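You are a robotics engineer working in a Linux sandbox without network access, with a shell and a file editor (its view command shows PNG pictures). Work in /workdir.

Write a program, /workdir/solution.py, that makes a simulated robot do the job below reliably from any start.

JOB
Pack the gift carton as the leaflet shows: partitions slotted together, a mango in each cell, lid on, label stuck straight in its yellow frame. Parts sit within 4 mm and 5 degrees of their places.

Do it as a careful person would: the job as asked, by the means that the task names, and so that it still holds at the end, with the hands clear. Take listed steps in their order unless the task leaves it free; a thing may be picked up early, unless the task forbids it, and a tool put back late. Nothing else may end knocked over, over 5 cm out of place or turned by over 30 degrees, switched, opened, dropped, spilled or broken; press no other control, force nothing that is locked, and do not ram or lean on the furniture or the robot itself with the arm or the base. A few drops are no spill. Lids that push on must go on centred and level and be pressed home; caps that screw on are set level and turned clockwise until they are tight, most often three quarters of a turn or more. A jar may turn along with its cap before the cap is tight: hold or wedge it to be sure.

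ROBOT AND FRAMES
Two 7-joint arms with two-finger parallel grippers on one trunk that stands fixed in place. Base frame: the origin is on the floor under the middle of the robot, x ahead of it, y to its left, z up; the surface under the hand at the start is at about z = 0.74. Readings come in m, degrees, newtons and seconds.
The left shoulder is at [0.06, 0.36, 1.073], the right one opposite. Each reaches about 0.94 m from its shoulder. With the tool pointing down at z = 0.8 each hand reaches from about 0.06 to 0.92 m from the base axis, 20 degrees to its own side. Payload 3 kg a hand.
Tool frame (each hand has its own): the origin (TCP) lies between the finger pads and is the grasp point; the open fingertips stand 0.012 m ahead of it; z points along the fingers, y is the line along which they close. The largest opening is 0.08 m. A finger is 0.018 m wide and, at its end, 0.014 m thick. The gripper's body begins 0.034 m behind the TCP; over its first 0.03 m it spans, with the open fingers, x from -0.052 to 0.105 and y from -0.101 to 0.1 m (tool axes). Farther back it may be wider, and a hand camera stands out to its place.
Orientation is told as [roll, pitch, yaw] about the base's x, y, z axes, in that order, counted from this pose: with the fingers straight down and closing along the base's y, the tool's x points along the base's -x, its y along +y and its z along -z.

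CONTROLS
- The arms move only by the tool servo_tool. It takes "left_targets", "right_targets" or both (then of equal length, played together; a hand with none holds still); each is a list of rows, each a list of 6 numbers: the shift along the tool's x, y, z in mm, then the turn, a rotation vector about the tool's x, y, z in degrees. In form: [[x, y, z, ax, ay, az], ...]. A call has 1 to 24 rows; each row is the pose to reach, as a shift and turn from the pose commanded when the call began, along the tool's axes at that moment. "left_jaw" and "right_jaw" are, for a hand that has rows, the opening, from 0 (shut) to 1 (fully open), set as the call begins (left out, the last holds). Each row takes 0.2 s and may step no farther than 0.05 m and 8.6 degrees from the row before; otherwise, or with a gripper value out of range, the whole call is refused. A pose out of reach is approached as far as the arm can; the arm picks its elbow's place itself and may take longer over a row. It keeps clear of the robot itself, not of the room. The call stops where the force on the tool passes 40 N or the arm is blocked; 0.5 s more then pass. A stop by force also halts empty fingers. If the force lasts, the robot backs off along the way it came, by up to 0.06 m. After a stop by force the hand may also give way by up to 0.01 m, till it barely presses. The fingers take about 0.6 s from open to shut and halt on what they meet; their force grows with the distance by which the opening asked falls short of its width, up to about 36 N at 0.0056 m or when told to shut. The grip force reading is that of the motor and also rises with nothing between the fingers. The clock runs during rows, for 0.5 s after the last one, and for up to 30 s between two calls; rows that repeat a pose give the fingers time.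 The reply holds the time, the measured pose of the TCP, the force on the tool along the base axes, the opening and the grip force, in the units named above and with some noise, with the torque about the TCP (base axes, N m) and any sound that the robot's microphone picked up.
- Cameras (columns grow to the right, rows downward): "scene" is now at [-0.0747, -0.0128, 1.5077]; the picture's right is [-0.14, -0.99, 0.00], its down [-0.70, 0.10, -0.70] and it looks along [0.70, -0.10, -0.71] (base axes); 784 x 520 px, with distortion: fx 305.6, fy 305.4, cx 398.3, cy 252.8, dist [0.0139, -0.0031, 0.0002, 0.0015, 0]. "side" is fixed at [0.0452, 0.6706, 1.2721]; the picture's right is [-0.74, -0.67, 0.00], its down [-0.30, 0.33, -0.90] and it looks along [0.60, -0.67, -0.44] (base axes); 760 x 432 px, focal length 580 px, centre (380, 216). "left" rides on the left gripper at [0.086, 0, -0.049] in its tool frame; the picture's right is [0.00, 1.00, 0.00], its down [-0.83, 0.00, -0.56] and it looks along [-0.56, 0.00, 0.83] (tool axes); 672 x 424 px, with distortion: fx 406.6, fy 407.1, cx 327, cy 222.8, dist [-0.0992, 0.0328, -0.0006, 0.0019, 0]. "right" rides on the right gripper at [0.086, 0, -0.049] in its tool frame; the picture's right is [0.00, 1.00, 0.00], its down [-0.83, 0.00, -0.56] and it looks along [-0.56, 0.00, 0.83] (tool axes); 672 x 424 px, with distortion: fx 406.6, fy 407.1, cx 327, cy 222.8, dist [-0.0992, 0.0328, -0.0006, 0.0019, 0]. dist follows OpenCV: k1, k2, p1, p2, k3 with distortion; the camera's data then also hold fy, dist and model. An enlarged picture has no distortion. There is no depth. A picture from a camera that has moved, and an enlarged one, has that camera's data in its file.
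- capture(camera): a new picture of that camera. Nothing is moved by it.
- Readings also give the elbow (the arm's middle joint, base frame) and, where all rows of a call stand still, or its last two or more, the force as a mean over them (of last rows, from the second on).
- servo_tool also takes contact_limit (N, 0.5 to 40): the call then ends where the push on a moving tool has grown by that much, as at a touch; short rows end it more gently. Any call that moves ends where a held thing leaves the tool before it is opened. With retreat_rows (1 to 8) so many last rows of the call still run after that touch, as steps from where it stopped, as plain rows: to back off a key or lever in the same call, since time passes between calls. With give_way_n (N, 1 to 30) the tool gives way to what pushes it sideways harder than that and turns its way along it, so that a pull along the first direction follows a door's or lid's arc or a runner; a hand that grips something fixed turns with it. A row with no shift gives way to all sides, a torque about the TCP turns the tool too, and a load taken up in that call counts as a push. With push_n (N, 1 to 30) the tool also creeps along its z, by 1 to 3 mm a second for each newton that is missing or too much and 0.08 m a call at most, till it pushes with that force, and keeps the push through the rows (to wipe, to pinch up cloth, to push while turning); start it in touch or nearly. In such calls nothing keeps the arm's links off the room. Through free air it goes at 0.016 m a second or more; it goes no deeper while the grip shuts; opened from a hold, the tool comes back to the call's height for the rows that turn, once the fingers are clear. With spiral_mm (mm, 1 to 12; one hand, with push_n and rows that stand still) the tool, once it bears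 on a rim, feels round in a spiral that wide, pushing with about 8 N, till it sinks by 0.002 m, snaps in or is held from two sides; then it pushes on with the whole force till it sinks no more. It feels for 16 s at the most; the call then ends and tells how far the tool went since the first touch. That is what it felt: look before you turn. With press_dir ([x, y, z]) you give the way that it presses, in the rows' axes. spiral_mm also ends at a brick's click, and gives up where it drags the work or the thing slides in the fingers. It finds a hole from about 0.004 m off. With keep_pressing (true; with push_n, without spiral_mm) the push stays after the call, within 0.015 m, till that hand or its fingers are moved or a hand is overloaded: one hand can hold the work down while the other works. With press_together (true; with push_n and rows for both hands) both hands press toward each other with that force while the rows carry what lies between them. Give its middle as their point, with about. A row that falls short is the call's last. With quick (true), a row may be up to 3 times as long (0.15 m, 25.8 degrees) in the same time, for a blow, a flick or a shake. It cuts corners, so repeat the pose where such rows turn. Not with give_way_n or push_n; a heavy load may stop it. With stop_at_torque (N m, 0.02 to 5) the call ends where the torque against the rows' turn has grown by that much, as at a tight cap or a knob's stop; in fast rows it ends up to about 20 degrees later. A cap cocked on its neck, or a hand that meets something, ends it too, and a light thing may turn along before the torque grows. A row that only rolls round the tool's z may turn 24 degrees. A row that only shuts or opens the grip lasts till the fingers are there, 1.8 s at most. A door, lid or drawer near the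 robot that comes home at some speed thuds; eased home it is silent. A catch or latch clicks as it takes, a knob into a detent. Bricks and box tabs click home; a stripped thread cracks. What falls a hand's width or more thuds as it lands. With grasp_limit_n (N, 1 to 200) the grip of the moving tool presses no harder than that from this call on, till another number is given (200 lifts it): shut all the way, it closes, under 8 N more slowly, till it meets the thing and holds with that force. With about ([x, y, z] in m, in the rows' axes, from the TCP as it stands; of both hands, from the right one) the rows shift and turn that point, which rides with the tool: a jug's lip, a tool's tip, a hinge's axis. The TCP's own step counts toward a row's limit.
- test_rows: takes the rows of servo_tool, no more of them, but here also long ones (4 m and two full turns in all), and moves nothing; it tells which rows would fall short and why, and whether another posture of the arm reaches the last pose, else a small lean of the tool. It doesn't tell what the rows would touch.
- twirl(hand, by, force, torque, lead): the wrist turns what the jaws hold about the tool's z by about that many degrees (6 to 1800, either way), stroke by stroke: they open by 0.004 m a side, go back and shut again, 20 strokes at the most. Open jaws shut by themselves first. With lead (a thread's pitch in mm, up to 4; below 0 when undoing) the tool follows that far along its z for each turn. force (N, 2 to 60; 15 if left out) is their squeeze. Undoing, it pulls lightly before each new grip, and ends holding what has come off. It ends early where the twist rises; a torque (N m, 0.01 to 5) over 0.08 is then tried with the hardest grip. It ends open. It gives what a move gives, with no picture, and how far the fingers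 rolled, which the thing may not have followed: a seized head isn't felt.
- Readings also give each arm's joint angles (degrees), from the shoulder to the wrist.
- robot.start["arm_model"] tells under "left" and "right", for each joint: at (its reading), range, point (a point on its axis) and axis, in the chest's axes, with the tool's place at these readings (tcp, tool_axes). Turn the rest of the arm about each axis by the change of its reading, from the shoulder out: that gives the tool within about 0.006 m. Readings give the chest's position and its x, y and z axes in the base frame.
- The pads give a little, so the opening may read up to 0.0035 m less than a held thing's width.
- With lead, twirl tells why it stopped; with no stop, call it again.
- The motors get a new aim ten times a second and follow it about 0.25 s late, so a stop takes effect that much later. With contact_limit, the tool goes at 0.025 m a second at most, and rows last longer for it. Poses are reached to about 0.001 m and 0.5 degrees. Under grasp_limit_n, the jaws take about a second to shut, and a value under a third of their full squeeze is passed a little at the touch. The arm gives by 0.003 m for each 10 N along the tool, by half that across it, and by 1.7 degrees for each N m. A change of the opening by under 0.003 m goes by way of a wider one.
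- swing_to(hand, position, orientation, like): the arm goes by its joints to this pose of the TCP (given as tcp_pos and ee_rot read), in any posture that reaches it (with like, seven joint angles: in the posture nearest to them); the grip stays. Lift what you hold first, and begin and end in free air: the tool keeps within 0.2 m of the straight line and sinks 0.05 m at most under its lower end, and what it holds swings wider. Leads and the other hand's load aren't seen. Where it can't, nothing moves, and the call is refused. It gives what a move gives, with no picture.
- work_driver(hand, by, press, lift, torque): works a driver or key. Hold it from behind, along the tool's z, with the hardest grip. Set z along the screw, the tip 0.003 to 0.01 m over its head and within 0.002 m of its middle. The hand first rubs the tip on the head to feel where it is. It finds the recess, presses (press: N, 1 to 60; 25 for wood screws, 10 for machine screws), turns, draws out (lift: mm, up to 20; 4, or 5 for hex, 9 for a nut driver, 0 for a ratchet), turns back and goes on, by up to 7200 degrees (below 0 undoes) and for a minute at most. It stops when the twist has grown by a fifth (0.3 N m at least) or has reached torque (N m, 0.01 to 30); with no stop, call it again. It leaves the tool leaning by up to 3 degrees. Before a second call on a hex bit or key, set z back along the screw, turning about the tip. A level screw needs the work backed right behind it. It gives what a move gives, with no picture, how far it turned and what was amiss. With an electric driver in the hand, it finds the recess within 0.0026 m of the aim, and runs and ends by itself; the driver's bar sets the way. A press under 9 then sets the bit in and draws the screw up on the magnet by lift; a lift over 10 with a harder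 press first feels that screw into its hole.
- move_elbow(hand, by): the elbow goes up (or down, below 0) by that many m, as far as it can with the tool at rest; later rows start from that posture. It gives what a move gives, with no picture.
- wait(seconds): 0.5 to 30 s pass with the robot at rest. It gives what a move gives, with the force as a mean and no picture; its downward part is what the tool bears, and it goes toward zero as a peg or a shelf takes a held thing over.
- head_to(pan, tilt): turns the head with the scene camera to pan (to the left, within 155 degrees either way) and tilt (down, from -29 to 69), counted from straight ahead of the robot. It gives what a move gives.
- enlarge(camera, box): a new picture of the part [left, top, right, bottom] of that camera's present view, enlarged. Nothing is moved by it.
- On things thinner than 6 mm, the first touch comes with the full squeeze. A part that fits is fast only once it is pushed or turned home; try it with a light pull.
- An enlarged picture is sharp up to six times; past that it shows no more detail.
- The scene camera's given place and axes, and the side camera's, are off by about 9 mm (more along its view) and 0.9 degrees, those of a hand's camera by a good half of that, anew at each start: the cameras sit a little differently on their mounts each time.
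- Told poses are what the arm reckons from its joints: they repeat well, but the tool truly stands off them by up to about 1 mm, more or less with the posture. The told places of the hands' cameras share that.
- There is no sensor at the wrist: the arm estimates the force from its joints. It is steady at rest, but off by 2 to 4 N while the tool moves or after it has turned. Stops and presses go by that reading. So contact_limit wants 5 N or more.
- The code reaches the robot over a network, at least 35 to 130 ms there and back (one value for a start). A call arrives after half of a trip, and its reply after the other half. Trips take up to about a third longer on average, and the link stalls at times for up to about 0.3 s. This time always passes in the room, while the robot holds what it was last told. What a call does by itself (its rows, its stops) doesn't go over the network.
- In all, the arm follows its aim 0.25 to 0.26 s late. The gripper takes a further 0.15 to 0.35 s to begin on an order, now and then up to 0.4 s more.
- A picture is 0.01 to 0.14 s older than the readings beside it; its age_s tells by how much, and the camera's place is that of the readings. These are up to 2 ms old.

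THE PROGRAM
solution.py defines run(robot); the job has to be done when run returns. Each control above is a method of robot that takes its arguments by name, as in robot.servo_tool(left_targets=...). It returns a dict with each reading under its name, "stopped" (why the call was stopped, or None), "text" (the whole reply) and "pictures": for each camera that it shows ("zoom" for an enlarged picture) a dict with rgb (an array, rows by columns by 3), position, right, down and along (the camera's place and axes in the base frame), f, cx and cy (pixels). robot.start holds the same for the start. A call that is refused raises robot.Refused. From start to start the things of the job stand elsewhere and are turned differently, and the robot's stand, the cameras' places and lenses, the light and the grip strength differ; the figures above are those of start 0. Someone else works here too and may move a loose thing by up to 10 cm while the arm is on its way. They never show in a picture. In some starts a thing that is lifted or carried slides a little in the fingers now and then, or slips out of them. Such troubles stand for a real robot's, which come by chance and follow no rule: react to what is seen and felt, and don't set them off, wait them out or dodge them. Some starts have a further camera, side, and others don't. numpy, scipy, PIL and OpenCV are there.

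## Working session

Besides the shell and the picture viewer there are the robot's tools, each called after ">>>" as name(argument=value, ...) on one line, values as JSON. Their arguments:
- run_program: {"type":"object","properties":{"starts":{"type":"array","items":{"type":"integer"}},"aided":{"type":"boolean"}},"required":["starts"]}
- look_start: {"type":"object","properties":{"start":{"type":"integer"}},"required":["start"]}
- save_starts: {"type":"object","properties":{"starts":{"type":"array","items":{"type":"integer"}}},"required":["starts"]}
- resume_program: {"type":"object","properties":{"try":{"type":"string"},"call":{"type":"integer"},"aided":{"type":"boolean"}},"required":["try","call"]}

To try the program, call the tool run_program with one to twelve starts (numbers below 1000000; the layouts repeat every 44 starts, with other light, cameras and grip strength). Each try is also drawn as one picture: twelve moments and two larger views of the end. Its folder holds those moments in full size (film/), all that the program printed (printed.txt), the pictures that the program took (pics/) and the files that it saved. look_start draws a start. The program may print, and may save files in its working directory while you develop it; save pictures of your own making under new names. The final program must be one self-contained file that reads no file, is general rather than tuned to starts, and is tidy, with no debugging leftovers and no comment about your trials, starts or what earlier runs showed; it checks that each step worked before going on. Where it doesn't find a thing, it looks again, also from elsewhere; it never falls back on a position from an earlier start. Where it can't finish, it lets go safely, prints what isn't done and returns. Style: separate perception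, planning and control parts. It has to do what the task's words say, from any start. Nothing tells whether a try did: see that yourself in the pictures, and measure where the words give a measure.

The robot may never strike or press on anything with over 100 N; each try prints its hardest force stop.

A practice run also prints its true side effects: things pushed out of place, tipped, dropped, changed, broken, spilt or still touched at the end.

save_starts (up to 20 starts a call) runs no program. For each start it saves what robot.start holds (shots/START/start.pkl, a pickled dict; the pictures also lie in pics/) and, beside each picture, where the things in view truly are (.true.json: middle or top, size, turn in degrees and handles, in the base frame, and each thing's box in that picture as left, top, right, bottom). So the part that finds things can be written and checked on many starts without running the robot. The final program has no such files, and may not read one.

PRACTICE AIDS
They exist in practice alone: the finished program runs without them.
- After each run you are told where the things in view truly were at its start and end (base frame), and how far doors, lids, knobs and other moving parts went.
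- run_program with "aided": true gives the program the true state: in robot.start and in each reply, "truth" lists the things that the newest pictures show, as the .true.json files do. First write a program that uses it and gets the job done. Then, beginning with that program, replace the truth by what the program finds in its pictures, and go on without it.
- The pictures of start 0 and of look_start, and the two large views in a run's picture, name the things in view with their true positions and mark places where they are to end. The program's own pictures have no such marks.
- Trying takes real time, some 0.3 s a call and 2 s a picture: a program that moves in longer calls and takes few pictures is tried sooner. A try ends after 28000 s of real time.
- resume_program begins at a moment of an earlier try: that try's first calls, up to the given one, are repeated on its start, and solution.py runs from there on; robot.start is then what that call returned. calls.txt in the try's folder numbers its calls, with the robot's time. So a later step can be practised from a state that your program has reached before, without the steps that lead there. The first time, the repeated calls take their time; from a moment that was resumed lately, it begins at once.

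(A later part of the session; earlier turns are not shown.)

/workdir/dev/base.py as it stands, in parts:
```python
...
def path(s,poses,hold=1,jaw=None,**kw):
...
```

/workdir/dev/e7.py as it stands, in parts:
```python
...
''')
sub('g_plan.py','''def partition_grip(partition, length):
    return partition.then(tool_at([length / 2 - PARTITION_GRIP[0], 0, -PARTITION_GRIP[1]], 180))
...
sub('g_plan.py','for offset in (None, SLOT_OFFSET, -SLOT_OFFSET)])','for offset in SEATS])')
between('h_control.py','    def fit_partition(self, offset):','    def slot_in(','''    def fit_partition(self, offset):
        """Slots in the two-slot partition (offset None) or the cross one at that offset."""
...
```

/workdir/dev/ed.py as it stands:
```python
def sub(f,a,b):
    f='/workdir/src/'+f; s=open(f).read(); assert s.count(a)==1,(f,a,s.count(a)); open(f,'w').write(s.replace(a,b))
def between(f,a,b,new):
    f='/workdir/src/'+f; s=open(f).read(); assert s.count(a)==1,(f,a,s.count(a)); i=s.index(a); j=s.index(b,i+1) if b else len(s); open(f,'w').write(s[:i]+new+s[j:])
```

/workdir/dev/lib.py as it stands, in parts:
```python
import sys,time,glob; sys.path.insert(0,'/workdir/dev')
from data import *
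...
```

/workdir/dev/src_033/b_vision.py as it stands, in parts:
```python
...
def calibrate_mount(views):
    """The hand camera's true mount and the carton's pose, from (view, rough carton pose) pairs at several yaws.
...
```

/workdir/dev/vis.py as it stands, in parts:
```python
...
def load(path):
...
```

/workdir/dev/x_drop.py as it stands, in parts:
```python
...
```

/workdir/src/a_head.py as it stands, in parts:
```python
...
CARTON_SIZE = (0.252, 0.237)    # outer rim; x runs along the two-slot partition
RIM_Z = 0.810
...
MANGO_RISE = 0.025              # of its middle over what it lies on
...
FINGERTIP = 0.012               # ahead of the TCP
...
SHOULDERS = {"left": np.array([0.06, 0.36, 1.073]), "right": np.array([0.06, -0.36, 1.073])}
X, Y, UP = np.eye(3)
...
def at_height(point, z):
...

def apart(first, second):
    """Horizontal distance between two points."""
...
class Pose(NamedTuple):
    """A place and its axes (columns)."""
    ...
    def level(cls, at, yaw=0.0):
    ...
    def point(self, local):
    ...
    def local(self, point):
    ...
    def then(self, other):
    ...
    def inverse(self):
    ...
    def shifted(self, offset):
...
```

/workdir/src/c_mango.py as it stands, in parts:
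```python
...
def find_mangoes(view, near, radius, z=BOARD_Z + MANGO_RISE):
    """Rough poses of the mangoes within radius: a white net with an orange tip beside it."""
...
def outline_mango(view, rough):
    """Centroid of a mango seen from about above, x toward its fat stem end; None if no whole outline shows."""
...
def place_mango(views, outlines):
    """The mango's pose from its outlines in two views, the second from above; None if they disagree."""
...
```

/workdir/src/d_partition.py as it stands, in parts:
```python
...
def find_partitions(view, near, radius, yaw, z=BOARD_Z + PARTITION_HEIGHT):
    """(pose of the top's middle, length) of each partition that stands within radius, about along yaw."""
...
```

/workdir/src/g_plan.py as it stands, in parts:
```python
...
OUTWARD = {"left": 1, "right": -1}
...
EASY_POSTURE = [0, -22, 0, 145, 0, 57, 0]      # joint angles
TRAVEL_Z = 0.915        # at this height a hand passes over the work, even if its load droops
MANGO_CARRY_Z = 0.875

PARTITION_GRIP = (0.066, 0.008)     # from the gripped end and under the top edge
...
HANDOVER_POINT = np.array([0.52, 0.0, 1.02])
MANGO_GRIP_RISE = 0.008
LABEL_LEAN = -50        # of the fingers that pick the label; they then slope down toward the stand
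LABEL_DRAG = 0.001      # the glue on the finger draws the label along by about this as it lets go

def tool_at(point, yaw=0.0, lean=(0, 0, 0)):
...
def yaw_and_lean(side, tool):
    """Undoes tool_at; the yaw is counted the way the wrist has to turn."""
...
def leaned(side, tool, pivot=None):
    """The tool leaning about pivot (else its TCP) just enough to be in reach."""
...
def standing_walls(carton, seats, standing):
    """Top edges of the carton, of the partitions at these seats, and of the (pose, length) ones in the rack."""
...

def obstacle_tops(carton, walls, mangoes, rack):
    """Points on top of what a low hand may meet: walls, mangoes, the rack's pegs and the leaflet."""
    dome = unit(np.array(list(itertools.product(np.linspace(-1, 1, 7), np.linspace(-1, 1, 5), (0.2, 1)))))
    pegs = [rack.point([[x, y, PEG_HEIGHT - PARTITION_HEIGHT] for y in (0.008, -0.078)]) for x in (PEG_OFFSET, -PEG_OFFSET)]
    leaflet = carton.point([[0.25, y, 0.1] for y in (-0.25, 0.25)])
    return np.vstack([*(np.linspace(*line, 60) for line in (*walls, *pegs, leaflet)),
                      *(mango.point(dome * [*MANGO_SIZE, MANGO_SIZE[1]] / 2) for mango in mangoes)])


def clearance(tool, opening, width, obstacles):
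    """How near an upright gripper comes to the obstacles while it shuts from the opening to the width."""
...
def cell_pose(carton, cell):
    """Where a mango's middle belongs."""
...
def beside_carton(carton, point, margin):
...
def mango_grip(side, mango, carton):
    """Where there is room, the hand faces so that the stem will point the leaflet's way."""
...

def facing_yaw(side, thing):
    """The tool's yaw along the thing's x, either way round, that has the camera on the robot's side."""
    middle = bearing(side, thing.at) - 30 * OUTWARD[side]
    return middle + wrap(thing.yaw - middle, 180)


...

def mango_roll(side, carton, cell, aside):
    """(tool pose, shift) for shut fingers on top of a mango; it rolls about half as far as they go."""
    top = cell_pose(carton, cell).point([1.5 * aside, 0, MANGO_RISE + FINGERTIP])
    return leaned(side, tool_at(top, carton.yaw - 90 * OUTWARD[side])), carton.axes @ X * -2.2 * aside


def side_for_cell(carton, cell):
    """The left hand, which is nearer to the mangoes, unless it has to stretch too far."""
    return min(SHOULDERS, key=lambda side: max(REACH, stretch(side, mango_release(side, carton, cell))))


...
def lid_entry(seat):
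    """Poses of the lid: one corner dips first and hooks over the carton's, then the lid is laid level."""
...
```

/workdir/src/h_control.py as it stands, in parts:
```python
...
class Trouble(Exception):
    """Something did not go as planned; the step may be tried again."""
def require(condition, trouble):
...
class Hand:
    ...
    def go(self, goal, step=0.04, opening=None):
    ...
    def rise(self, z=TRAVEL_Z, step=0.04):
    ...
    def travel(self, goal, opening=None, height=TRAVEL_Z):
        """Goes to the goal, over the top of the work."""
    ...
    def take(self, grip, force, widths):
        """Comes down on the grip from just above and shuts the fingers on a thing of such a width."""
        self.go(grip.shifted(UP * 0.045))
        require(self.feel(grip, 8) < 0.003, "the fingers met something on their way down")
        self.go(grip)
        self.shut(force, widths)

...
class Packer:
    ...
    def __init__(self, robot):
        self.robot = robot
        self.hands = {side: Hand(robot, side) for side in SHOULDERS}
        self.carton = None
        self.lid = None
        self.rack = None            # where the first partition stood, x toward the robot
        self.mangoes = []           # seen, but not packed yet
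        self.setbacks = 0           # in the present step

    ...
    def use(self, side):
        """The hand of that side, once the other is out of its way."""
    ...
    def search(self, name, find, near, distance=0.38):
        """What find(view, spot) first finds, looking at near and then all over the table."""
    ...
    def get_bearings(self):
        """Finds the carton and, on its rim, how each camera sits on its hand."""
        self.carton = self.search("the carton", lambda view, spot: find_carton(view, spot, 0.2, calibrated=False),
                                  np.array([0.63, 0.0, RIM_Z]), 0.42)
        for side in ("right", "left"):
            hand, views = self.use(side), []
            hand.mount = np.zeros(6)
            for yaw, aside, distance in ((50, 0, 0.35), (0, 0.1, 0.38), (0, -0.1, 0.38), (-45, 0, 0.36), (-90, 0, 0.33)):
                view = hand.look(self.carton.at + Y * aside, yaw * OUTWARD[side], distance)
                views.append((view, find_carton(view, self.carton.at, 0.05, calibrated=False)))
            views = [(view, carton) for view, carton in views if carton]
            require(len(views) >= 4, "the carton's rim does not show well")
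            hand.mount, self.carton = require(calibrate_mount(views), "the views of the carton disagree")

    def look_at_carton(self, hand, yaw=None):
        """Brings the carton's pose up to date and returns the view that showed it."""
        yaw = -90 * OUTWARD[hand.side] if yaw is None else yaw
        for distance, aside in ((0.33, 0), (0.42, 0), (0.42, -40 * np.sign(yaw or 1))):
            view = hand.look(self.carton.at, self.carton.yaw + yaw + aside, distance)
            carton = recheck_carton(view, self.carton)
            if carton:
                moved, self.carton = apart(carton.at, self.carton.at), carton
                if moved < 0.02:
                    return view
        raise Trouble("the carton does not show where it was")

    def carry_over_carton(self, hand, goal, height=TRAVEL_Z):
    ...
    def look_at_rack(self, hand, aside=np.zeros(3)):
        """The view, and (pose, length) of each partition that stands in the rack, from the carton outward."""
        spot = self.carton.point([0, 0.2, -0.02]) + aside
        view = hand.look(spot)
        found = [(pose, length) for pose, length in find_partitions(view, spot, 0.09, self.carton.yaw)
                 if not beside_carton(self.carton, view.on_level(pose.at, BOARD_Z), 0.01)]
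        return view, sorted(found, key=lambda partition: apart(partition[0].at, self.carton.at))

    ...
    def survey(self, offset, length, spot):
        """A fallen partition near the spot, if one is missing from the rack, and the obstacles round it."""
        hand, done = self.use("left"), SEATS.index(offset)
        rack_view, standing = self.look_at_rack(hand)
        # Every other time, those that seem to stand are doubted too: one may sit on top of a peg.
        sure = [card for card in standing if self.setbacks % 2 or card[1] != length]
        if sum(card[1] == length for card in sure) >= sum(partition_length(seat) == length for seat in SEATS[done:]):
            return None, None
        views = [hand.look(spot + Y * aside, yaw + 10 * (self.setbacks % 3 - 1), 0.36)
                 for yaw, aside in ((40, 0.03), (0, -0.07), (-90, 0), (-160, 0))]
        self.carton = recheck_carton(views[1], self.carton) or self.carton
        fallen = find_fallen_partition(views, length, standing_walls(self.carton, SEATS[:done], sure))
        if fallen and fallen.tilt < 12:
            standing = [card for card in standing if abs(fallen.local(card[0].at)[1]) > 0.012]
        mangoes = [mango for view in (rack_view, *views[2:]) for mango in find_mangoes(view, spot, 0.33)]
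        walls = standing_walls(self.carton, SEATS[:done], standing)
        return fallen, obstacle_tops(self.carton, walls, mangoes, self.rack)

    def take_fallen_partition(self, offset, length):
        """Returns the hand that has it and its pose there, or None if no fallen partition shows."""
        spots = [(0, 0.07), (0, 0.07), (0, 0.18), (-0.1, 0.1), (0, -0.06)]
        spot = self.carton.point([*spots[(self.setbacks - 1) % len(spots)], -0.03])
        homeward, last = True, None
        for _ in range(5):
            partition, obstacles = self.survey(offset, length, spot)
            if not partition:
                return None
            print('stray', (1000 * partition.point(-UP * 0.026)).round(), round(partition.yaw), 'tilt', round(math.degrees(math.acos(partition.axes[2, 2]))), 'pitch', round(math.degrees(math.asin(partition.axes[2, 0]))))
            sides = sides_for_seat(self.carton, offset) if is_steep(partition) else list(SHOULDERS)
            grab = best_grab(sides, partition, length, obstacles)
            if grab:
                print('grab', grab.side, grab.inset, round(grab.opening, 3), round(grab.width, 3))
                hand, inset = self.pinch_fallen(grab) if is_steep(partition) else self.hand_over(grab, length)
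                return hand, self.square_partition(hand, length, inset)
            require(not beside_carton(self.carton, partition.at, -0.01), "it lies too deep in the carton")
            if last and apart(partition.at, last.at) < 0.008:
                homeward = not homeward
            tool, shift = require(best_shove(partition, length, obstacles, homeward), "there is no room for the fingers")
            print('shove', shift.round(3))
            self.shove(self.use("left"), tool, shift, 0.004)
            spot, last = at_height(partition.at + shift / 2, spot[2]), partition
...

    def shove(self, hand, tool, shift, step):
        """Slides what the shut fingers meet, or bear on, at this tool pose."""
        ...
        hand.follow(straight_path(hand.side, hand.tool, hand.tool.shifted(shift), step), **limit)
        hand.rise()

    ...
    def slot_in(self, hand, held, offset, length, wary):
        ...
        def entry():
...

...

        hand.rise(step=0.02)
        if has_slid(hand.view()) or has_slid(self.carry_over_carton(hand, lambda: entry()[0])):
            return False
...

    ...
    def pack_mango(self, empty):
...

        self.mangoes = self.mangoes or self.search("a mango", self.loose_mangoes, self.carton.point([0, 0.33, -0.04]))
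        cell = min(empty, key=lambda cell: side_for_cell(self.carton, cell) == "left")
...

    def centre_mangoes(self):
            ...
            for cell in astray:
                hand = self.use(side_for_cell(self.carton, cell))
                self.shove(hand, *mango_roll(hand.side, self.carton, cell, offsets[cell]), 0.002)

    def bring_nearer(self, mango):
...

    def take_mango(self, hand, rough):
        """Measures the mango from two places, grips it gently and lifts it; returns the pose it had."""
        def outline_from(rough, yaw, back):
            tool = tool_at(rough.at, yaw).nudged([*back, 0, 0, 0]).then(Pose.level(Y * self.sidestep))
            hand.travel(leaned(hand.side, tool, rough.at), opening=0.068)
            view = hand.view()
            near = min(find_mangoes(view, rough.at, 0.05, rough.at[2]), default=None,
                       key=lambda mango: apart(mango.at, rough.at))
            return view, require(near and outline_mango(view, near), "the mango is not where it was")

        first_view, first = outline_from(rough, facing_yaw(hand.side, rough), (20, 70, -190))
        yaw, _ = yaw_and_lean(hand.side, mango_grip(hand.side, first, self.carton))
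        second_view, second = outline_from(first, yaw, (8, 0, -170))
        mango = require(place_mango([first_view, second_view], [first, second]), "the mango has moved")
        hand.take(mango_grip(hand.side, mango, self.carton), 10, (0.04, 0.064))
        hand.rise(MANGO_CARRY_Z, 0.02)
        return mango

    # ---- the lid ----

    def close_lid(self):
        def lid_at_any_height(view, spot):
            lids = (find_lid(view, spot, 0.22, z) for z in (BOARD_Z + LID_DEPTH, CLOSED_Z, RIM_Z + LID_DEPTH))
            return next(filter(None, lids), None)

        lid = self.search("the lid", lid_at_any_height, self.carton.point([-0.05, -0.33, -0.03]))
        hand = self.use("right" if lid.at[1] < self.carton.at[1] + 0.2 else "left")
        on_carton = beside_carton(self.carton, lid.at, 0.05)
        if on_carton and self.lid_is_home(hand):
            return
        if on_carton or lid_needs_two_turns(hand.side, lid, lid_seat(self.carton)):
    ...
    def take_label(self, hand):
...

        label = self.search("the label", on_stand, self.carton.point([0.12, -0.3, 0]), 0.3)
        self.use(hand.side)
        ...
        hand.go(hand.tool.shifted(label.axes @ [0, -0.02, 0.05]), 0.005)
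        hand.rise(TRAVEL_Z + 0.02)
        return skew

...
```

```bash
cd /workdir/dev; cat > /tmp/e.py <<'E'
import sys; sys.path.insert(0,'/workdir/dev')
from ed import *
sub('g_plan.py','''TRAVEL_Z = 0.915        # at this height a hand passes over the work, even if its load droops
MANGO_CARRY_Z = 0.875
''','''TRAVEL_Z = 0.945        # at this height a hand passes over the work, even with a drooping partition
MANGO_CARRY_Z = 0.875
LID_CARRY_Z = 0.915
''')
sub('g_plan.py','''MANGO_GRIP_RISE = 0.008
''','''MANGO_GRIP_RISE = 0.008
MANGO_OPENING = 0.068
''')
sub('g_plan.py','''def obstacle_tops(carton, walls, mangoes, rack):''','''def obstacle_tops(bench, walls, mangoes, rack):''')
sub('g_plan.py','leaflet = carton.point(','leaflet = bench.point(')
sub('g_plan.py','''def facing_yaw(''','''def against_carton(grip, carton):
    """Whether the fingers would meet the carton's wall from outside at this grip on a mango."""
    rim = np.vstack([np.linspace(*line, 120) for line in standing_walls(carton, [], [])])
    return not beside_carton(carton, grip.at, 0) and clearance(grip, MANGO_OPENING, 0.05, rim) < 0


def mango_roll(side, middle, yaw, way):
    """(tool pose, shift) for shut fingers on top of a mango; it rolls about half as far as they go."""
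    return leaned(side, tool_at(middle + UP * (MANGO_RISE + FINGERTIP) - 0.4 * way, yaw)), 2.2 * way


def way_off_carton(mango, carton):
    """A short roll that takes a mango away from the carton."""
    at, half = carton.local(mango.at), np.array([*CARTON_SIZE, 0]) / 2
    outward = carton.axes @ (at - np.clip(at, -half, half))
    return mango.axes[:, 1] * math.copysign(0.018, outward @ mango.axes[:, 1])


def facing_yaw(''')
between('g_plan.py','def mango_roll(side, carton, cell, aside)','def side_for_cell(','')
between('h_control.py','    def take_mango(','    # ---- the lid ----','''    def take_mango(self, hand, rough):
        """Grips a mango gently and lifts it; returns the pose it had."""
        for _ in range(4):
            mango = self.measure_mango(hand, rough)
            grip = mango_grip(hand.side, mango, self.carton)
            if not against_carton(grip, self.carton):
                hand.take(grip, 10, (0.04, 0.064))
                hand.rise(MANGO_CARRY_Z, 0.02)
                return mango
            way = way_off_carton(mango, self.carton)
            self.shove(hand, *mango_roll(hand.side, mango.at, yaw_and_lean(hand.side, grip)[0], way), 0.002)
            rough = mango.shifted(way)
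        raise Trouble("the mango stays against the carton")

    def measure_mango(self, hand, rough):
        """Its pose, from two close views; the hand ends over it, ready to grip."""
        def outline_from(rough, yaw, back):
            tool = tool_at(rough.at, yaw).then(Pose.level(back + Y * self.sidestep))
            hand.travel(leaned(hand.side, tool, rough.at), opening=MANGO_OPENING)
            view = hand.view()
            near = min(find_mangoes(view, rough.at, 0.05, rough.at[2]), default=None,
                       key=lambda mango: apart(mango.at, rough.at))
            return view, require(near and outline_mango(view, near), "the mango is not where it was")

        first_view, first = outline_from(rough, facing_yaw(hand.side, rough), (0.02, 0.07, -0.19))
        yaw, _ = yaw_and_lean(hand.side, mango_grip(hand.side, first, self.carton))
        second_view, second = outline_from(first, yaw, (0.008, 0, -0.17))
        return require(place_mango([first_view, second_view], [first, second]), "the mango has moved")

''')
sub('h_control.py','''                hand = self.use(side_for_cell(self.carton, cell))
                self.shove(hand, *mango_roll(hand.side, self.carton, cell, offsets[cell]), 0.002)
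''','''                hand, way = self.use(side_for_cell(self.carton, cell)), -offsets[cell] * self.carton.axes[:, 0]
                middle, yaw = cell_pose(self.carton, cell).at - way, self.carton.yaw - 90 * OUTWARD[hand.side]
                self.shove(hand, *mango_roll(hand.side, middle, yaw, way), 0.002)
''')
sub('h_control.py','''        self.carton = None
''','''        self.carton = None
        self.bench = None           # where the carton stood at first; the other things are looked for round there
''')
sub('h_control.py','''            hand.mount, self.carton = require(calibrate_mount(views), "the views of the carton disagree")
''','''            hand.mount, self.carton = require(calibrate_mount(views), "the views of the carton disagree")
        self.bench = self.carton
''')
sub('h_control.py','''        raise Trouble("the carton does not show where it was")
''','''        if hand.taken_at is None:
            self.carton = self.search("the carton", find_carton, self.carton.at, 0.45)
        raise Trouble("the carton does not show where it was")
''')
sub('h_control.py','spot = self.carton.point([0, 0.2, -0.02]) + aside','spot = self.bench.point([0, 0.2, -0.02]) + aside')
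sub('h_control.py','find_partitions(view, spot, 0.09, self.carton.yaw)','find_partitions(view, spot, 0.09, self.bench.yaw)')
sub('h_control.py','obstacle_tops(self.carton, walls','obstacle_tops(self.bench, walls')
sub('h_control.py','spot = self.carton.point([*spots[','spot = self.bench.point([*spots[')
sub('h_control.py','self.loose_mangoes, self.carton.point(','self.loose_mangoes, self.bench.point(')
sub('h_control.py','lid_at_any_height, self.carton.point(','lid_at_any_height, self.bench.point(')
sub('h_control.py','on_stand, self.carton.point(','on_stand, self.bench.point(')
sub('h_control.py','''        hand.rise(step=0.02)
        hand.travel(lid_entry(seat)[0].then(held.inverse()).shifted(UP * 0.02))''','''        hand.rise(LID_CARRY_Z, 0.02)
        hand.travel(lid_entry(seat)[0].then(held.inverse()).shifted(UP * 0.02), height=LID_CARRY_Z)''')
sub('h_control.py','hand.rise(TRAVEL_Z + 0.02)','hand.rise()')
sub('h_control.py','''        self.go(grip.shifted(UP * 0.045))
        require(self.feel''','''        self.go(grip.shifted(UP * 0.045))
        require(self.feel''')
E
python /tmp/e.py; grep -n "TRAVEL_Z" ../src/*.py; cat > /tmp/a.py <<'E'
import sys; sys.path.insert(0,'/workdir/dev')
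from lib import *
import json
seen=set()
for f in sorted(glob.glob('/workdir/shots/*/pics/*scene.true.json')):
    T=json.load(open(f)); T=T['things'] if isinstance(T,dict) and 'things' in T else T
    c=[t for t in T if t['name']=='gift carton']
    if not c: continue
    c=Pose.level(at_height(c[0]['centre'],RIM_Z)); seen.add(int(f.split('/')[3])%44)
    for t in T:
        if 'mango' in t['name']:
            m=Pose.level(t['centre'],t['yaw'])
            if beside_carton(c,m.at,0.12): print(f.split('/')[3],c.local(m.at)[:2],t['yaw'],[against_carton(mango_grip(s,m,c),c) for s in SHOULDERS])
print(len(seen))
E
python /tmp/a.py
```

```text
../src/g_plan.py:12:TRAVEL_Z = 0.945        # at this height a hand passes over the work, even with a drooping partition
../src/h_control.py:71:    def rise(self, z=TRAVEL_Z, step=0.04):
../src/h_control.py:75:    def travel(self, goal, opening=None, height=TRAVEL_Z):
../src/h_control.py:180:        if hand.tool.at[2] < TRAVEL_Z - 0.02 or hand.taken_at is not None:
../src/h_control.py:239:    def carry_over_carton(self, hand, goal, height=TRAVEL_Z):
16 [-0.21  0.16] 173.0 [np.False_, np.False_]
23 [-0.21  0.08] -69.0 [np.False_, np.False_]
3 [-0.21  0.17] 133.0 [np.False_, np.False_]
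31 [-0.21  0.16] 133.0 [np.False_, np.False_]
33 [-0.21  0.17] 113.0 [np.False_, np.False_]
40
```

```bash
cd /workdir; ls; ls dev src; wc -l src/*.py; cat build.sh; cat dev/mk.sh
```

```text
build.sh
dev
last.sh
mont.py
pics
runs
shots
solution.py
src
start0
dev:
ana.py
base.py
data.py
e1.py
e2.py
e3.py
e4.py
e5.py
e6.py
e7.py
e8.py
ed.py
lib.py
log.py
mk.sh
mkres.py
mounts.pkl
mv.py
sl.py
src_033
t1.py
t10.py
t11.py
t12.py
t13.py
t14.py
t15.py
t16.py
t17.py
t18.py
t19.py
t2.py
t20.py
t21.py
t22.py
t3.py
t4.py
t5.py
t6.py
t7.py
t8.py
t9.py
v_label.py
vis.py
x_drop.py
x_label.py
x_mango.py
x_part.py
x_roll.py
x_square.py

src:
a_head.py
b_vision.py
c_mango.py
d_partition.py
d_stray.py
e_lid.py
g_plan.py
h_control.py
  124 src/a_head.py
  255 src/b_vision.py
  133 src/c_mango.py
   89 src/d_partition.py
  162 src/d_stray.py
   79 src/e_lid.py
  408 src/g_plan.py
  640 src/h_control.py
 1890 total
#!/bin/bash
# usage: build.sh            -> final;  build.sh dev [extra.py] -> with logging
cd /workdir; cat src/*.py > solution.py
if [ "$1" = dev ]; then cat dev/log.py $2 >> solution.py; fi
python -c "import ast;ast.parse(open('solution.py').read())" && wc -l solution.py
cd /workdir; (cat dev/x_drop.py; echo "_SALT=${2:-0}"; cat dev/$1.py) > /tmp/x.py; ./build.sh dev /tmp/x.py
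```

```bash
cd /workdir; cat src/a_head.py src/b_vision.py src/c_mango.py
```

```text
"""Packs the gift carton: partitions, six mangoes, lid, label.

The file has four parts: the measures of the things, perception (pictures in, poses out),
planning (poses in, tool poses out) and control (the only part that talks to the robot).
Lengths are in metres and angles in degrees unless a name says otherwise.
"""
import copy
import itertools
import math
from typing import NamedTuple

import cv2
import numpy as np
from scipy import ndimage
from scipy.optimize import least_squares
from scipy.spatial.transform import Rotation

# ======================================================================================
# Measures of the things and of the robot
# ======================================================================================

TABLE_Z = 0.740
BOARD_Z = 0.748

CARTON_SIZE = (0.252, 0.237)    # outer rim; x runs along the two-slot partition
RIM_Z = 0.810
FLOOR_Z = 0.752
CELLS = [(x, y) for x in (0.083, 0.0, -0.083) for y in (-0.058, 0.058)]

TWO_SLOT, ONE_SLOT = 0.244, 0.229    # lengths of the partitions
PARTITION_HEIGHT = 0.052
PARTITION_THICKNESS = 0.003
SLOT_OFFSET = 0.0415            # of each slot from the middle of the two-slot partition
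SEATS = (None, SLOT_OFFSET, -SLOT_OFFSET)   # in the leaflet's order: the two-slot partition, then the cross ones
PEG_OFFSET, PEG_HEIGHT = 0.083, 0.014       # of the rack's pegs, from the middle of a partition in it

MANGO_SIZE = (0.098, 0.055)
MANGO_RISE = 0.025              # of its middle over what it lies on
MANGO_CENTROID = 0.003          # from its middle toward the stem
OUTLINE_RISE = 0.0035           # of its outline over its middle, seen askew from above

LID_SIZE = (0.261, 0.246)       # x runs from the frame to the handle, y along the handle
LID_DEPTH = 0.029
CLOSED_Z = 0.813                # the lid's top when it is home
HANDLE_RISE = 0.016             # of the grip on the handle over the lid's top
FRAME_SIZE = (0.0588, 0.0848)   # middle of the yellow line
FRAME_OFFSET = -0.066           # along the lid's x

LABEL_SIZE = (0.044, 0.070)     # x points to the red band, y to the overhanging tab
LABEL_Z = 0.8085                # on its stand
LABEL_FREE = 0.054              # how far it should stand out of the fingertips

FINGERTIP = 0.012               # ahead of the TCP
FULL_OPENING = 0.08
CAMERA_IN_TOOL = np.array([0.086, 0.0, -0.049])
SHOULDERS = {"left": np.array([0.06, 0.36, 1.073]), "right": np.array([0.06, -0.36, 1.073])}

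X, Y, UP = np.eye(3)
RED, GREEN, BLUE = range(3)


def turn(vector):
    """Rotation matrix for a rotation vector in degrees."""
    return Rotation.from_rotvec(np.array(vector, float), degrees=True).as_matrix()


def wrap(angle, period=360.0):
    return (angle + period / 2) % period - period / 2


def unit(vector):
    return vector / np.linalg.norm(vector, axis=-1, keepdims=True)


def at_height(point, z):
    return np.array([point[0], point[1], z])


def apart(first, second):
    """Horizontal distance between two points."""
    return math.hypot(first[0] - second[0], first[1] - second[1])


class Pose(NamedTuple):
    """A place and its axes (columns)."""
    at: np.ndarray
    axes: np.ndarray

    @classmethod
    def level(cls, at, yaw=0.0):
        return cls(np.array(at, float), turn(UP * yaw))

    @property
    def yaw(self):
        return math.degrees(math.atan2(self.axes[1, 0], self.axes[0, 0]))

    @property
    def tilt(self):
        return math.degrees(math.acos(min(1.0, abs(self.axes[2, 2]))))

    def point(self, local):
        return self.at + np.asarray(local, float) @ self.axes.T

    def local(self, point):
        return (np.asarray(point, float) - self.at) @ self.axes

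    def then(self, other):
        return Pose(self.point(other.at), self.axes @ other.axes)

    def inverse(self):
        return Pose(self.local(np.zeros(3)), self.axes.T)

    def shifted(self, offset):
        return Pose(self.at + offset, self.axes)

    def nudged(self, change, pivot=np.zeros(3)):
        """Moved by change[:3] (mm) and turned by change[3:] (degrees) about pivot, all in its own frame."""
        axes = turn(change[3:])
        return self.then(Pose(np.asarray(change[:3], float) / 1000 + pivot - axes @ pivot, axes))


def level_at(pose, z):
    return Pose.level(at_height(pose.at, z), pose.yaw)


# ======================================================================================
# Perception: pictures, edges and rectangles
# ======================================================================================

class View:
    """A picture and its camera; mount (mm, degrees) corrects the camera's told place."""

    def __init__(self, picture, mount=np.zeros(6)):
        self.rgb = np.asarray(picture["rgb"], np.float32)
        left, _, right = np.linalg.svd(
            np.array([picture["right"], picture["down"], picture["along"]], float).T)
        self.told = Pose(np.array(picture["position"], float), left @ right)
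        self.camera = self.told.nudged(mount)
        self.focal = np.array([picture["f"], picture.get("fy", picture["f"])], float)
        self.centre = np.array([picture["cx"], picture["cy"]], float)
        self.distortion = np.array(picture.get("dist", np.zeros(5)), float)

    def mounted(self, mount):
        other = copy.copy(self)
        other.camera = self.told.nudged(mount)
        return other

    def project(self, points):
        """Pixels of base-frame points; those far outside the view land off the picture."""
        local = self.camera.local(points)
        x, y = np.moveaxis(np.clip(local[..., :2] / np.maximum(local[..., 2:], 1e-4), -1.2, 1.2), -1, 0)
        k1, k2, p1, p2, k3 = self.distortion
        r2 = x * x + y * y
        radial = 1 + r2 * (k1 + r2 * (k2 + r2 * k3))
        bent = np.stack([x * radial + 2 * p1 * x * y + p2 * (r2 + 2 * x * x),
                         y * radial + 2 * p2 * x * y + p1 * (r2 + 2 * y * y)], -1)
        return bent * self.focal + self.centre

    def on_level(self, point, z):
        """Where the line of sight through a point meets the height z."""
        sight = point - self.camera.at
        return self.camera.at + sight * (z - self.camera.at[2]) / sight[2]

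    def overhead(self, image, pose, half, cell):
        """The image redrawn on the pose's xy plane (rows along x); unseen cells are NaN."""
        xs, ys = (cell * np.arange(-round(h / cell), round(h / cell) + 1) for h in half)
        grid = np.stack([*np.meshgrid(xs, ys, indexing="ij"), np.zeros((len(xs), len(ys)))], -1)
        return sample(image, self.project(pose.point(grid)))

    @property
    def red(self):
        """Card and paper are much redder than the green print and the dark board."""
        return np.ascontiguousarray(self.rgb[..., RED])


def sample(image, pixels):
    pixels = pixels.astype(np.float32)
    return cv2.remap(image, pixels[..., 0], pixels[..., 1], cv2.INTER_LINEAR,
                     borderMode=cv2.BORDER_CONSTANT, borderValue=(math.nan,) * 3)


class Outline(NamedTuple):
    """Points on a thing's straight edges, in its own frame.

    With no line_width the edges are steps, brighter inside than outside; else they are
    the middles of bright lines of that width.
    """
    points: np.ndarray
    along: np.ndarray
    outward: np.ndarray
    line_width: float = 0.0
    channel: int = RED

    @classmethod
    def of(cls, edges, spacing, line_width=0.0, channel=RED):
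        """From (start, end, outward) triples."""
        rows = []
        for start, end, outward in np.array(edges, float):
            count = max(3, round(np.linalg.norm(end - start) / spacing))
            rows += [(start + (end - start) * share, unit(end - start), outward)
                     for share in np.linspace(0, 1, count + 2)[1:-1]]
        return cls(*np.moveaxis(np.array(rows), 1, 0), line_width, channel)

    @classmethod
    def rectangle(cls, size, spacing, line_width=0.0, middle=(0.0, 0.0, 0.0)):
        half = np.array([*size, 0.0]) / 2
        return cls.of([(middle + (out - side) * half, middle + (out + side) * half, out)
                       for out, side in ((X, Y), (-X, Y), (Y, X), (-Y, X))], spacing, line_width)

    def only(self, keep):
        return self._replace(points=self.points[keep], along=self.along[keep], outward=self.outward[keep])


def trace_edges(view, outline, pose, reach):
    """Looks for the outline within reach pixels of where the pose puts it.

    Returns the pixels found, the edges' normals there, and masks of the points that are
    in the picture and of those at which an edge shows.
    """
    pixels = view.project(pose.point(outline.points))
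    along = unit(view.project(pose.point(outline.points + 0.0005 * outline.along)) - pixels + 1e-9)
    normals = along[:, ::-1] * [1, -1]
    per_mm = np.sum((view.project(pose.point(outline.points + 0.001 * outline.outward)) - pixels) * normals, 1)
    normals *= np.where(per_mm < 0, -1, 1)[:, None]
    blur = max(1.0, 400 * outline.line_width * np.median(np.abs(per_mm)))
    steps = np.arange(-2 * round(reach + 3 * blur), 2 * round(reach + 3 * blur) + 1) / 2
    strip = pixels[:, None] + normals[:, None] * steps[:, None]
    image = np.ascontiguousarray(view.rgb[..., outline.channel])
    profile = np.mean([sample(image, strip + k * along[:, None]) for k in (-2, -1, 0, 1, 2)], 0)
    in_view = np.isfinite(profile).all(1)
    profile = np.nan_to_num(profile)
    order = 2 if outline.line_width else 1
    response = -ndimage.gaussian_filter1d(profile, 2 * blur, order=order, mode="nearest") * (2 * blur) ** order
    best = np.argmax(response * np.clip(1.5 - np.abs(steps) / reach, 0, 1) * (np.abs(steps) <= reach), 1)
    best = np.clip(best, 1, len(steps) - 2)
    before, peak, after = (response[np.arange(len(best)), best + k] for k in (-1, 0, 1))
    shows = in_view & (peak >= np.maximum(before, after)) & (peak > 0.6 + 0.03 * profile.mean(1))
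    offsets = steps[best] + 0.25 * (after - before) / np.maximum(2 * peak - before - after, 1e-6)
    return pixels + normals * offsets[:, None], normals, in_view, shows


def fit_edges(arrange, spread, reaches=(8, 4, 2)):
    """Finds the change of parameters that best lays outlines on the edges in pictures.

    arrange(change) lists (view, outline, pose) triples; spread is each parameter's prior
    uncertainty, 0 for a fixed one. Returns the change and, for each triple, the share of
    its visible points that lie on an edge.
    """
    spread = np.array(spread, float)
    free = spread > 0

    def expand(values):
        change = np.zeros(len(spread))
        change[free] = values[:-1]
        return change

    def misses(values, traces):
        # The last value is how far blur makes bright things swell, in pixels.
        return [np.sum((view.project(pose.point(outline.points)) - found) * normals, 1)[shows]
                + (0.0 if outline.line_width else values[-1])
                for (view, outline, pose), (found, normals, _, shows) in zip(arrange(expand(values)), traces)]

    def costs(values, traces, scale):
        miss = np.concatenate(misses(values, traces)) / scale
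        return np.r_[np.sign(miss) * np.sqrt(np.log1p(miss ** 2)), values / np.r_[spread[free], 0.15]]

    values = np.zeros(free.sum() + 1)
    for reach in reaches:
        traces = [trace_edges(*triple, reach) for triple in arrange(expand(values))]
        values = least_squares(costs, values, args=(traces, reach / 4), max_nfev=20).x
    support = [np.sum(np.abs(miss) < 1.0) / max(trace[2].sum(), len(trace[2]) / 3)
               for miss, trace in zip(misses(values, traces), traces)]
    return expand(values), support


def fit_pose(views, outline, pose, spread, reaches=(8, 4, 2)):
    """The pose refined on the views, and its support in the worst of them."""
    change, support = fit_edges(lambda change: [(view, outline, pose.nudged(change)) for view in views],
                                spread, reaches)
    return pose.nudged(change), min(support)


def find_rectangle(view, image, size, near, radius, yaws, cell, contrast, thin=0.0):
    """Searches the level of near, within radius, for a rectangle brighter than its surround.

    thin (0 to 1) is how much it counts that the border is also brighter than the inside.
    Returns the best pose and a score from 0 to 1.
    """
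    half = np.round(np.array(size) / 2 / cell).astype(int)
    span = radius + math.hypot(*size) / 2
    blur = max(0.6, 0.35 * cell * view.focal[0] / np.linalg.norm(near - view.camera.at))
    top = view.overhead(cv2.GaussianBlur(image, (0, 0), blur), Pose.level(near), (span, span), cell)
    middle = len(top) // 2
    steps = np.arange(len(top)) - middle
    within = np.hypot(*np.meshgrid(steps, steps)) * cell <= radius
    best = (0.0, Pose.level(near))
    for yaw in yaws:
        turned = cv2.warpAffine(top, cv2.getRotationMatrix2D((middle, middle), -yaw, 1), top.shape,
                                borderValue=math.nan)
        score = np.zeros_like(turned)
        for axis, side in itertools.product((0, 1), (1, -1)):
            outer, inner = (ndimage.uniform_filter1d(np.nan_to_num(turned - np.roll(turned, shift, axis)),
                                                     5, 1 - axis) / contrast for shift in (-2 * side, 2 * side))
            edge = (1 - thin) * np.clip(outer, 0, 1) + thin * np.clip(np.minimum(outer, inner), 0, 1)
            edge = ndimage.maximum_filter1d(edge, 3, axis)
            edge = ndimage.uniform_filter1d(edge, 2 * half[1 - axis] + 1, 1 - axis)
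            score += np.roll(np.sqrt(np.maximum(edge, 0)), -side * half[axis], axis) / 4
        score = cv2.blur(score, (3, 3)) ** 2 * within
        row, column = np.unravel_index(np.argmax(score), score.shape)
        if score[row, column] > best[0]:
            place = Pose.level(near, yaw).point([(row - middle) * cell, (column - middle) * cell, 0])
            best = (float(score[row, column]), Pose.level(place, yaw))
    return best[1], best[0]


# ======================================================================================
# Perception: the things
# ======================================================================================

RIM = Outline.rectangle(CARTON_SIZE, 0.006)
FRAME = Outline.rectangle(FRAME_SIZE, 0.003, 0.002, FRAME_OFFSET * X)
LABEL = Outline.rectangle(LABEL_SIZE, 0.002)
LABEL_CLEAR_OF_STAND = LABEL.only((LABEL.points[:, 1] > 0.014) | (LABEL.outward[:, 0] > 0))
ON_LEVEL = (10, 10, 0, 0, 0, 5)     # spread of a pose that can only slide and turn on its level


def find_carton(view, near, radius=0.15, calibrated=True):
    """Pose of the rim's middle, or None."""
    fits = []
    for error in (0.0,) if calibrated else (0.0, -0.007, 0.007, -0.014, 0.014):
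        rough, _ = find_rectangle(view, np.log(view.red + 10), np.subtract(CARTON_SIZE, 0.003),
                                  at_height(near, RIM_Z + error), radius, np.arange(-45, 45, 1.5), 0.002, 0.25, 0.7)
        fits.append(fit_pose([view], RIM, rough, ON_LEVEL if calibrated else (10, 10, 8, 1, 1, 5)))
        if fits[-1][1] > 0.9:
            break
    pose, support = max(fits, key=lambda fit: fit[1])
    return pose if support > 0.7 else None


def recheck_carton(view, carton):
    """Follows the carton from where it was last seen; None if it is not in this view."""
    pose, support = fit_pose([view], RIM, carton, ON_LEVEL)
    return pose if support > 0.65 else find_carton(view, carton.at)


def carton_stays(view, carton):
    """Whether a close view shows both a long and a short piece of the rim where the pose has them."""
    found, normals, _, shows = trace_edges(view, RIM, carton, 12)
    points = carton.point(RIM.points)
    misses = np.abs(np.sum((view.project(points) - found) * normals, 1))
    close = shows & (misses * view.camera.local(points)[:, 2] / view.focal[0] < 0.0012)
    return all(np.sum(close & (RIM.outward[:, axis] != 0)) >= 7 for axis in (0, 1))


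def calibrate_mount(views):
    """The hand camera's true mount and the carton's pose, from (view, rough carton pose) pairs at several yaws.

    One view may be left out; None if the others still disagree.
    """
    choices = [views, *itertools.combinations(views, len(views) - 1)]
    return next(filter(None, (fit_mount(choice) for choice in choices if len(choice) >= 4)), None)


def fit_mount(views):
    start = Pose.level(at_height(np.mean([pose.at for _, pose in views], 0), RIM_Z), views[0][1].yaw)
    seen = [view.project(pose.point(RIM.points)) for view, pose in views]
    spread = np.r_[[6] * 3, [0.8] * 3, ON_LEVEL]

    def arrange(change):
        return [(view.mounted(change[:6]), RIM, start.nudged(change[6:])) for view, _ in views]

    def costs(scaled):
        return np.concatenate([scaled] + [(view.project(pose.point(RIM.points)) - pixels)[::10].ravel()
                                          for (view, _, pose), pixels in zip(arrange(scaled * spread), seen)])

    rough = least_squares(costs, np.zeros(12), loss="soft_l1").x * spread
    change, support = fit_edges(lambda change: arrange(rough + change), spread, (4, 2, 2))
    change += rough
    return (change[:6], start.nudged(change[6:])) if min(support) > 0.6 else None


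def is_grey(colours):
    return colours.min(-1) > 0.76 * colours.max(-1)


def is_orange(colours):
    red, green, blue = np.moveaxis(colours, -1, 0)
    return (green - blue > 0.33 * red) & (green < 0.96 * red) & (red > 50)


def find_mangoes(view, near, radius, z=BOARD_Z + MANGO_RISE):
    """Rough poses of the mangoes within radius: a white net with an orange tip beside it."""
    cell = 0.002
    origin = Pose.level(at_height(near, z))
    top = np.nan_to_num(view.overhead(view.rgb, origin, (radius + 0.06,) * 2, cell / 2))
    palest = top.min(-1) + 1
    filled = ndimage.grey_closing(palest, 9)
    white = is_grey(top) & (palest > 0.62 * ndimage.maximum_filter(palest, 61))
    fruit = is_orange(top)
    net, holes, tip = (ndimage.uniform_filter(image.astype(np.float32), size)[::2, ::2] for image, size in
                       ((white, 41), (palest < 0.8 * filled, 31), (fruit, 11)))
    net = ndimage.gaussian_filter(net, 3) * np.clip(holes / 0.1, 0, 1)
    body = ndimage.uniform_filter(ndimage.grey_closing(white | fruit, 7).astype(np.float32), 7)[::2, ::2]
    yaws = np.arange(0, 180, 10)
    scores = []
    for yaw in yaws:
        def at(image, along, across):
            shift = turn(UP * yaw)[:2, :2] @ [along, across] / cell
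            return np.roll(image, -np.round(shift).astype(int), (0, 1))

        tips = [np.maximum(at(tip, side * 0.037, 0), at(tip, side * 0.045, 0)) for side in (1, -1)]
        inside = np.mean([at(body, x, y) for x in (-0.018, 0.018) for y in (-0.018, 0.018)], 0)
        beside = np.mean([at(body, x, y) for x in (-0.018, 0.018) for y in (-0.038, 0.038)], 0)
        scores.append(net * (0.7 * np.maximum(*tips) + 0.3 * np.minimum(*tips)) * inside * (1 - beside))
    scores = ndimage.uniform_filter(np.array(scores), 3, mode="wrap")
    best = scores.max(0)
    found = []
    for row, column in np.argwhere((best > 0.3) & (best == ndimage.maximum_filter(best, 37))):
        offset = np.array([row - len(best) // 2, column - len(best) // 2, 0]) * cell
        if np.linalg.norm(offset) <= radius:
            found.append(Pose.level(origin.point(offset), yaws[np.argmax(scores[:, row, column])]))
    return found


def outline_mango(view, rough):
    """Centroid of a mango seen from about above, x toward its fat stem end; None if no whole outline shows."""
    cell = 0.0005
    angles = np.radians(np.arange(0, 360, 5))
    rays = np.stack([np.cos(angles), np.sin(angles), 0 * angles], 1)
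    radii = 1 / np.linalg.norm(rays[:, :2] / MANGO_SIZE * 2, axis=1)
    pose = rough
    for reach in (0.014, 0.009, 0.007):
        top = view.overhead(view.red, pose, (0.07, 0.05), cell)
        unseen = np.isnan(top)
        top = np.where(unseen, np.nan, np.log(ndimage.grey_closing(np.nan_to_num(top), 9) + 20))
        steps = np.arange(-reach, reach, cell)
        strip = rays[:, None, :2] * (radii[:, None] + steps)[..., None] / cell + np.array(top.shape) // 2
        drop = -ndimage.gaussian_filter1d(np.nan_to_num(np.gradient(sample(top, strip[..., ::-1]), axis=1)), 1.5)
        edge = smoothest_path(np.minimum(drop, 0.1), 0.006)
        border = rays * (radii + steps[edge])[:, None]
        moments = cv2.moments(border[:, :2].astype(np.float32) * 1000)
        middle = np.array([moments["m10"], moments["m01"], 0]) / moments["m00"]
        yaw = math.degrees(math.atan2(2 * moments["mu11"], moments["mu20"] - moments["mu02"])) / 2
        pose = pose.nudged([*middle, 0, 0, yaw])
    size = np.ptp(border[:, :2], axis=0) / MANGO_SIZE
    if np.mean(drop[np.arange(len(edge)), edge] > 0.015) < 0.7 or not np.all(np.abs(size - 1.05) < 0.2):
        return None
    return pose if moments["nu30"] < 0 else pose.nudged([0, 0, 0, 0, 0, 180])


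def smoothest_path(gain, cost):
    """For each row of a closed ring, the column that gains most less cost for each step aside."""
    columns = np.arange(gain.shape[1])
    aside = cost * np.abs(columns[:, None] - columns)
    total, sources = np.zeros(len(columns)), []
    for row in np.tile(gain, (3, 1)):
        sources.append(np.argmax(total - aside, 1))
        total = row + np.max(total - aside, 1)
    path = [np.argmax(total)]
    for source in sources[:0:-1]:
        path.append(source[path[-1]])
    return np.array(path[::-1][len(gain):2 * len(gain)])


def cross_sights(views, points):
    """Where two views' lines of sight through their points cross, and by how much they miss."""
    ways = [unit(point - view.camera.at) for view, point in zip(views, points)]
    lengths = np.linalg.lstsq(np.transpose([ways[0], -ways[1]]), points[1] - points[0], rcond=None)[0]
    first, second = (point + length * way for point, length, way in zip(points, lengths, ways))
    return (first + second) / 2, np.linalg.norm(first - second)


def place_mango(views, outlines):
    """The mango's pose from its outlines in two views, the second from above; None if they disagree."""
    crossing, miss = cross_sights(views, [outline.at for outline in outlines])
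    height = crossing[2] - OUTLINE_RISE
    if miss > 0.005 or not TABLE_Z + 0.01 < height < RIM_Z + 0.04:
        return None
    lying = min(TABLE_Z + MANGO_RISE, BOARD_Z + MANGO_RISE, key=lambda z: abs(z - height))
    height = lying if height < lying + 0.008 else height
    askew, above = outlines
    return Pose.level(at_height(views[1].on_level(above.at, height + OUTLINE_RISE), height),
                      above.yaw + wrap(askew.yaw - above.yaw, 180) / 2)


def holds_mango(view, cell):
    """Whether a net shows at the top of a cell."""
    top = view.overhead(view.rgb, cell.shifted(UP * (0.8 * MANGO_RISE)), (0.022, 0.016), 0.001)
    return is_grey(np.nan_to_num(top)).mean() > 0.5


def rolled_aside(view, cell):
    """How far along the cell's x the net of its mango lies from the middle."""
    step, half = 0.001, (0.04, 0.052)
    top = np.nan_to_num(view.overhead(view.rgb, cell.shifted(UP * MANGO_RISE / 3), half, step))
    white = np.pad(is_grey(top) & (top[..., BLUE] > 0.45 * np.percentile(top[..., BLUE], 90)), 8)
    net = ndimage.binary_opening(ndimage.binary_closing(white, iterations=4), iterations=5)[8:-8, 8:-8]
    return np.nonzero(net)[0].mean() * step - half[0] if net.any() else 0.0


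def covers_walls(view, walls):
    """The middle of whatever net or fruit lies across the given top edges, or None."""
    colours = np.nan_to_num(sample(view.rgb, view.project(walls[None])))[0]
    covered = is_grey(colours) & (colours[:, BLUE] > 1.15 * np.median(colours[:, BLUE]))
    return walls[covered].mean(0) if covered.sum() >= 8 else None


def is_bare(view, spot, half):
    """Whether nothing lies on the patch of table round spot."""
    top = view.overhead(cv2.blur(np.log(view.rgb + 20), (3, 3)), spot, half, 0.002)
    steps = [np.abs(np.diff(top, axis=axis)).max(-1) for axis in (0, 1)]
    return all(np.mean(step < 0.1) > 0.99 for step in steps)
```

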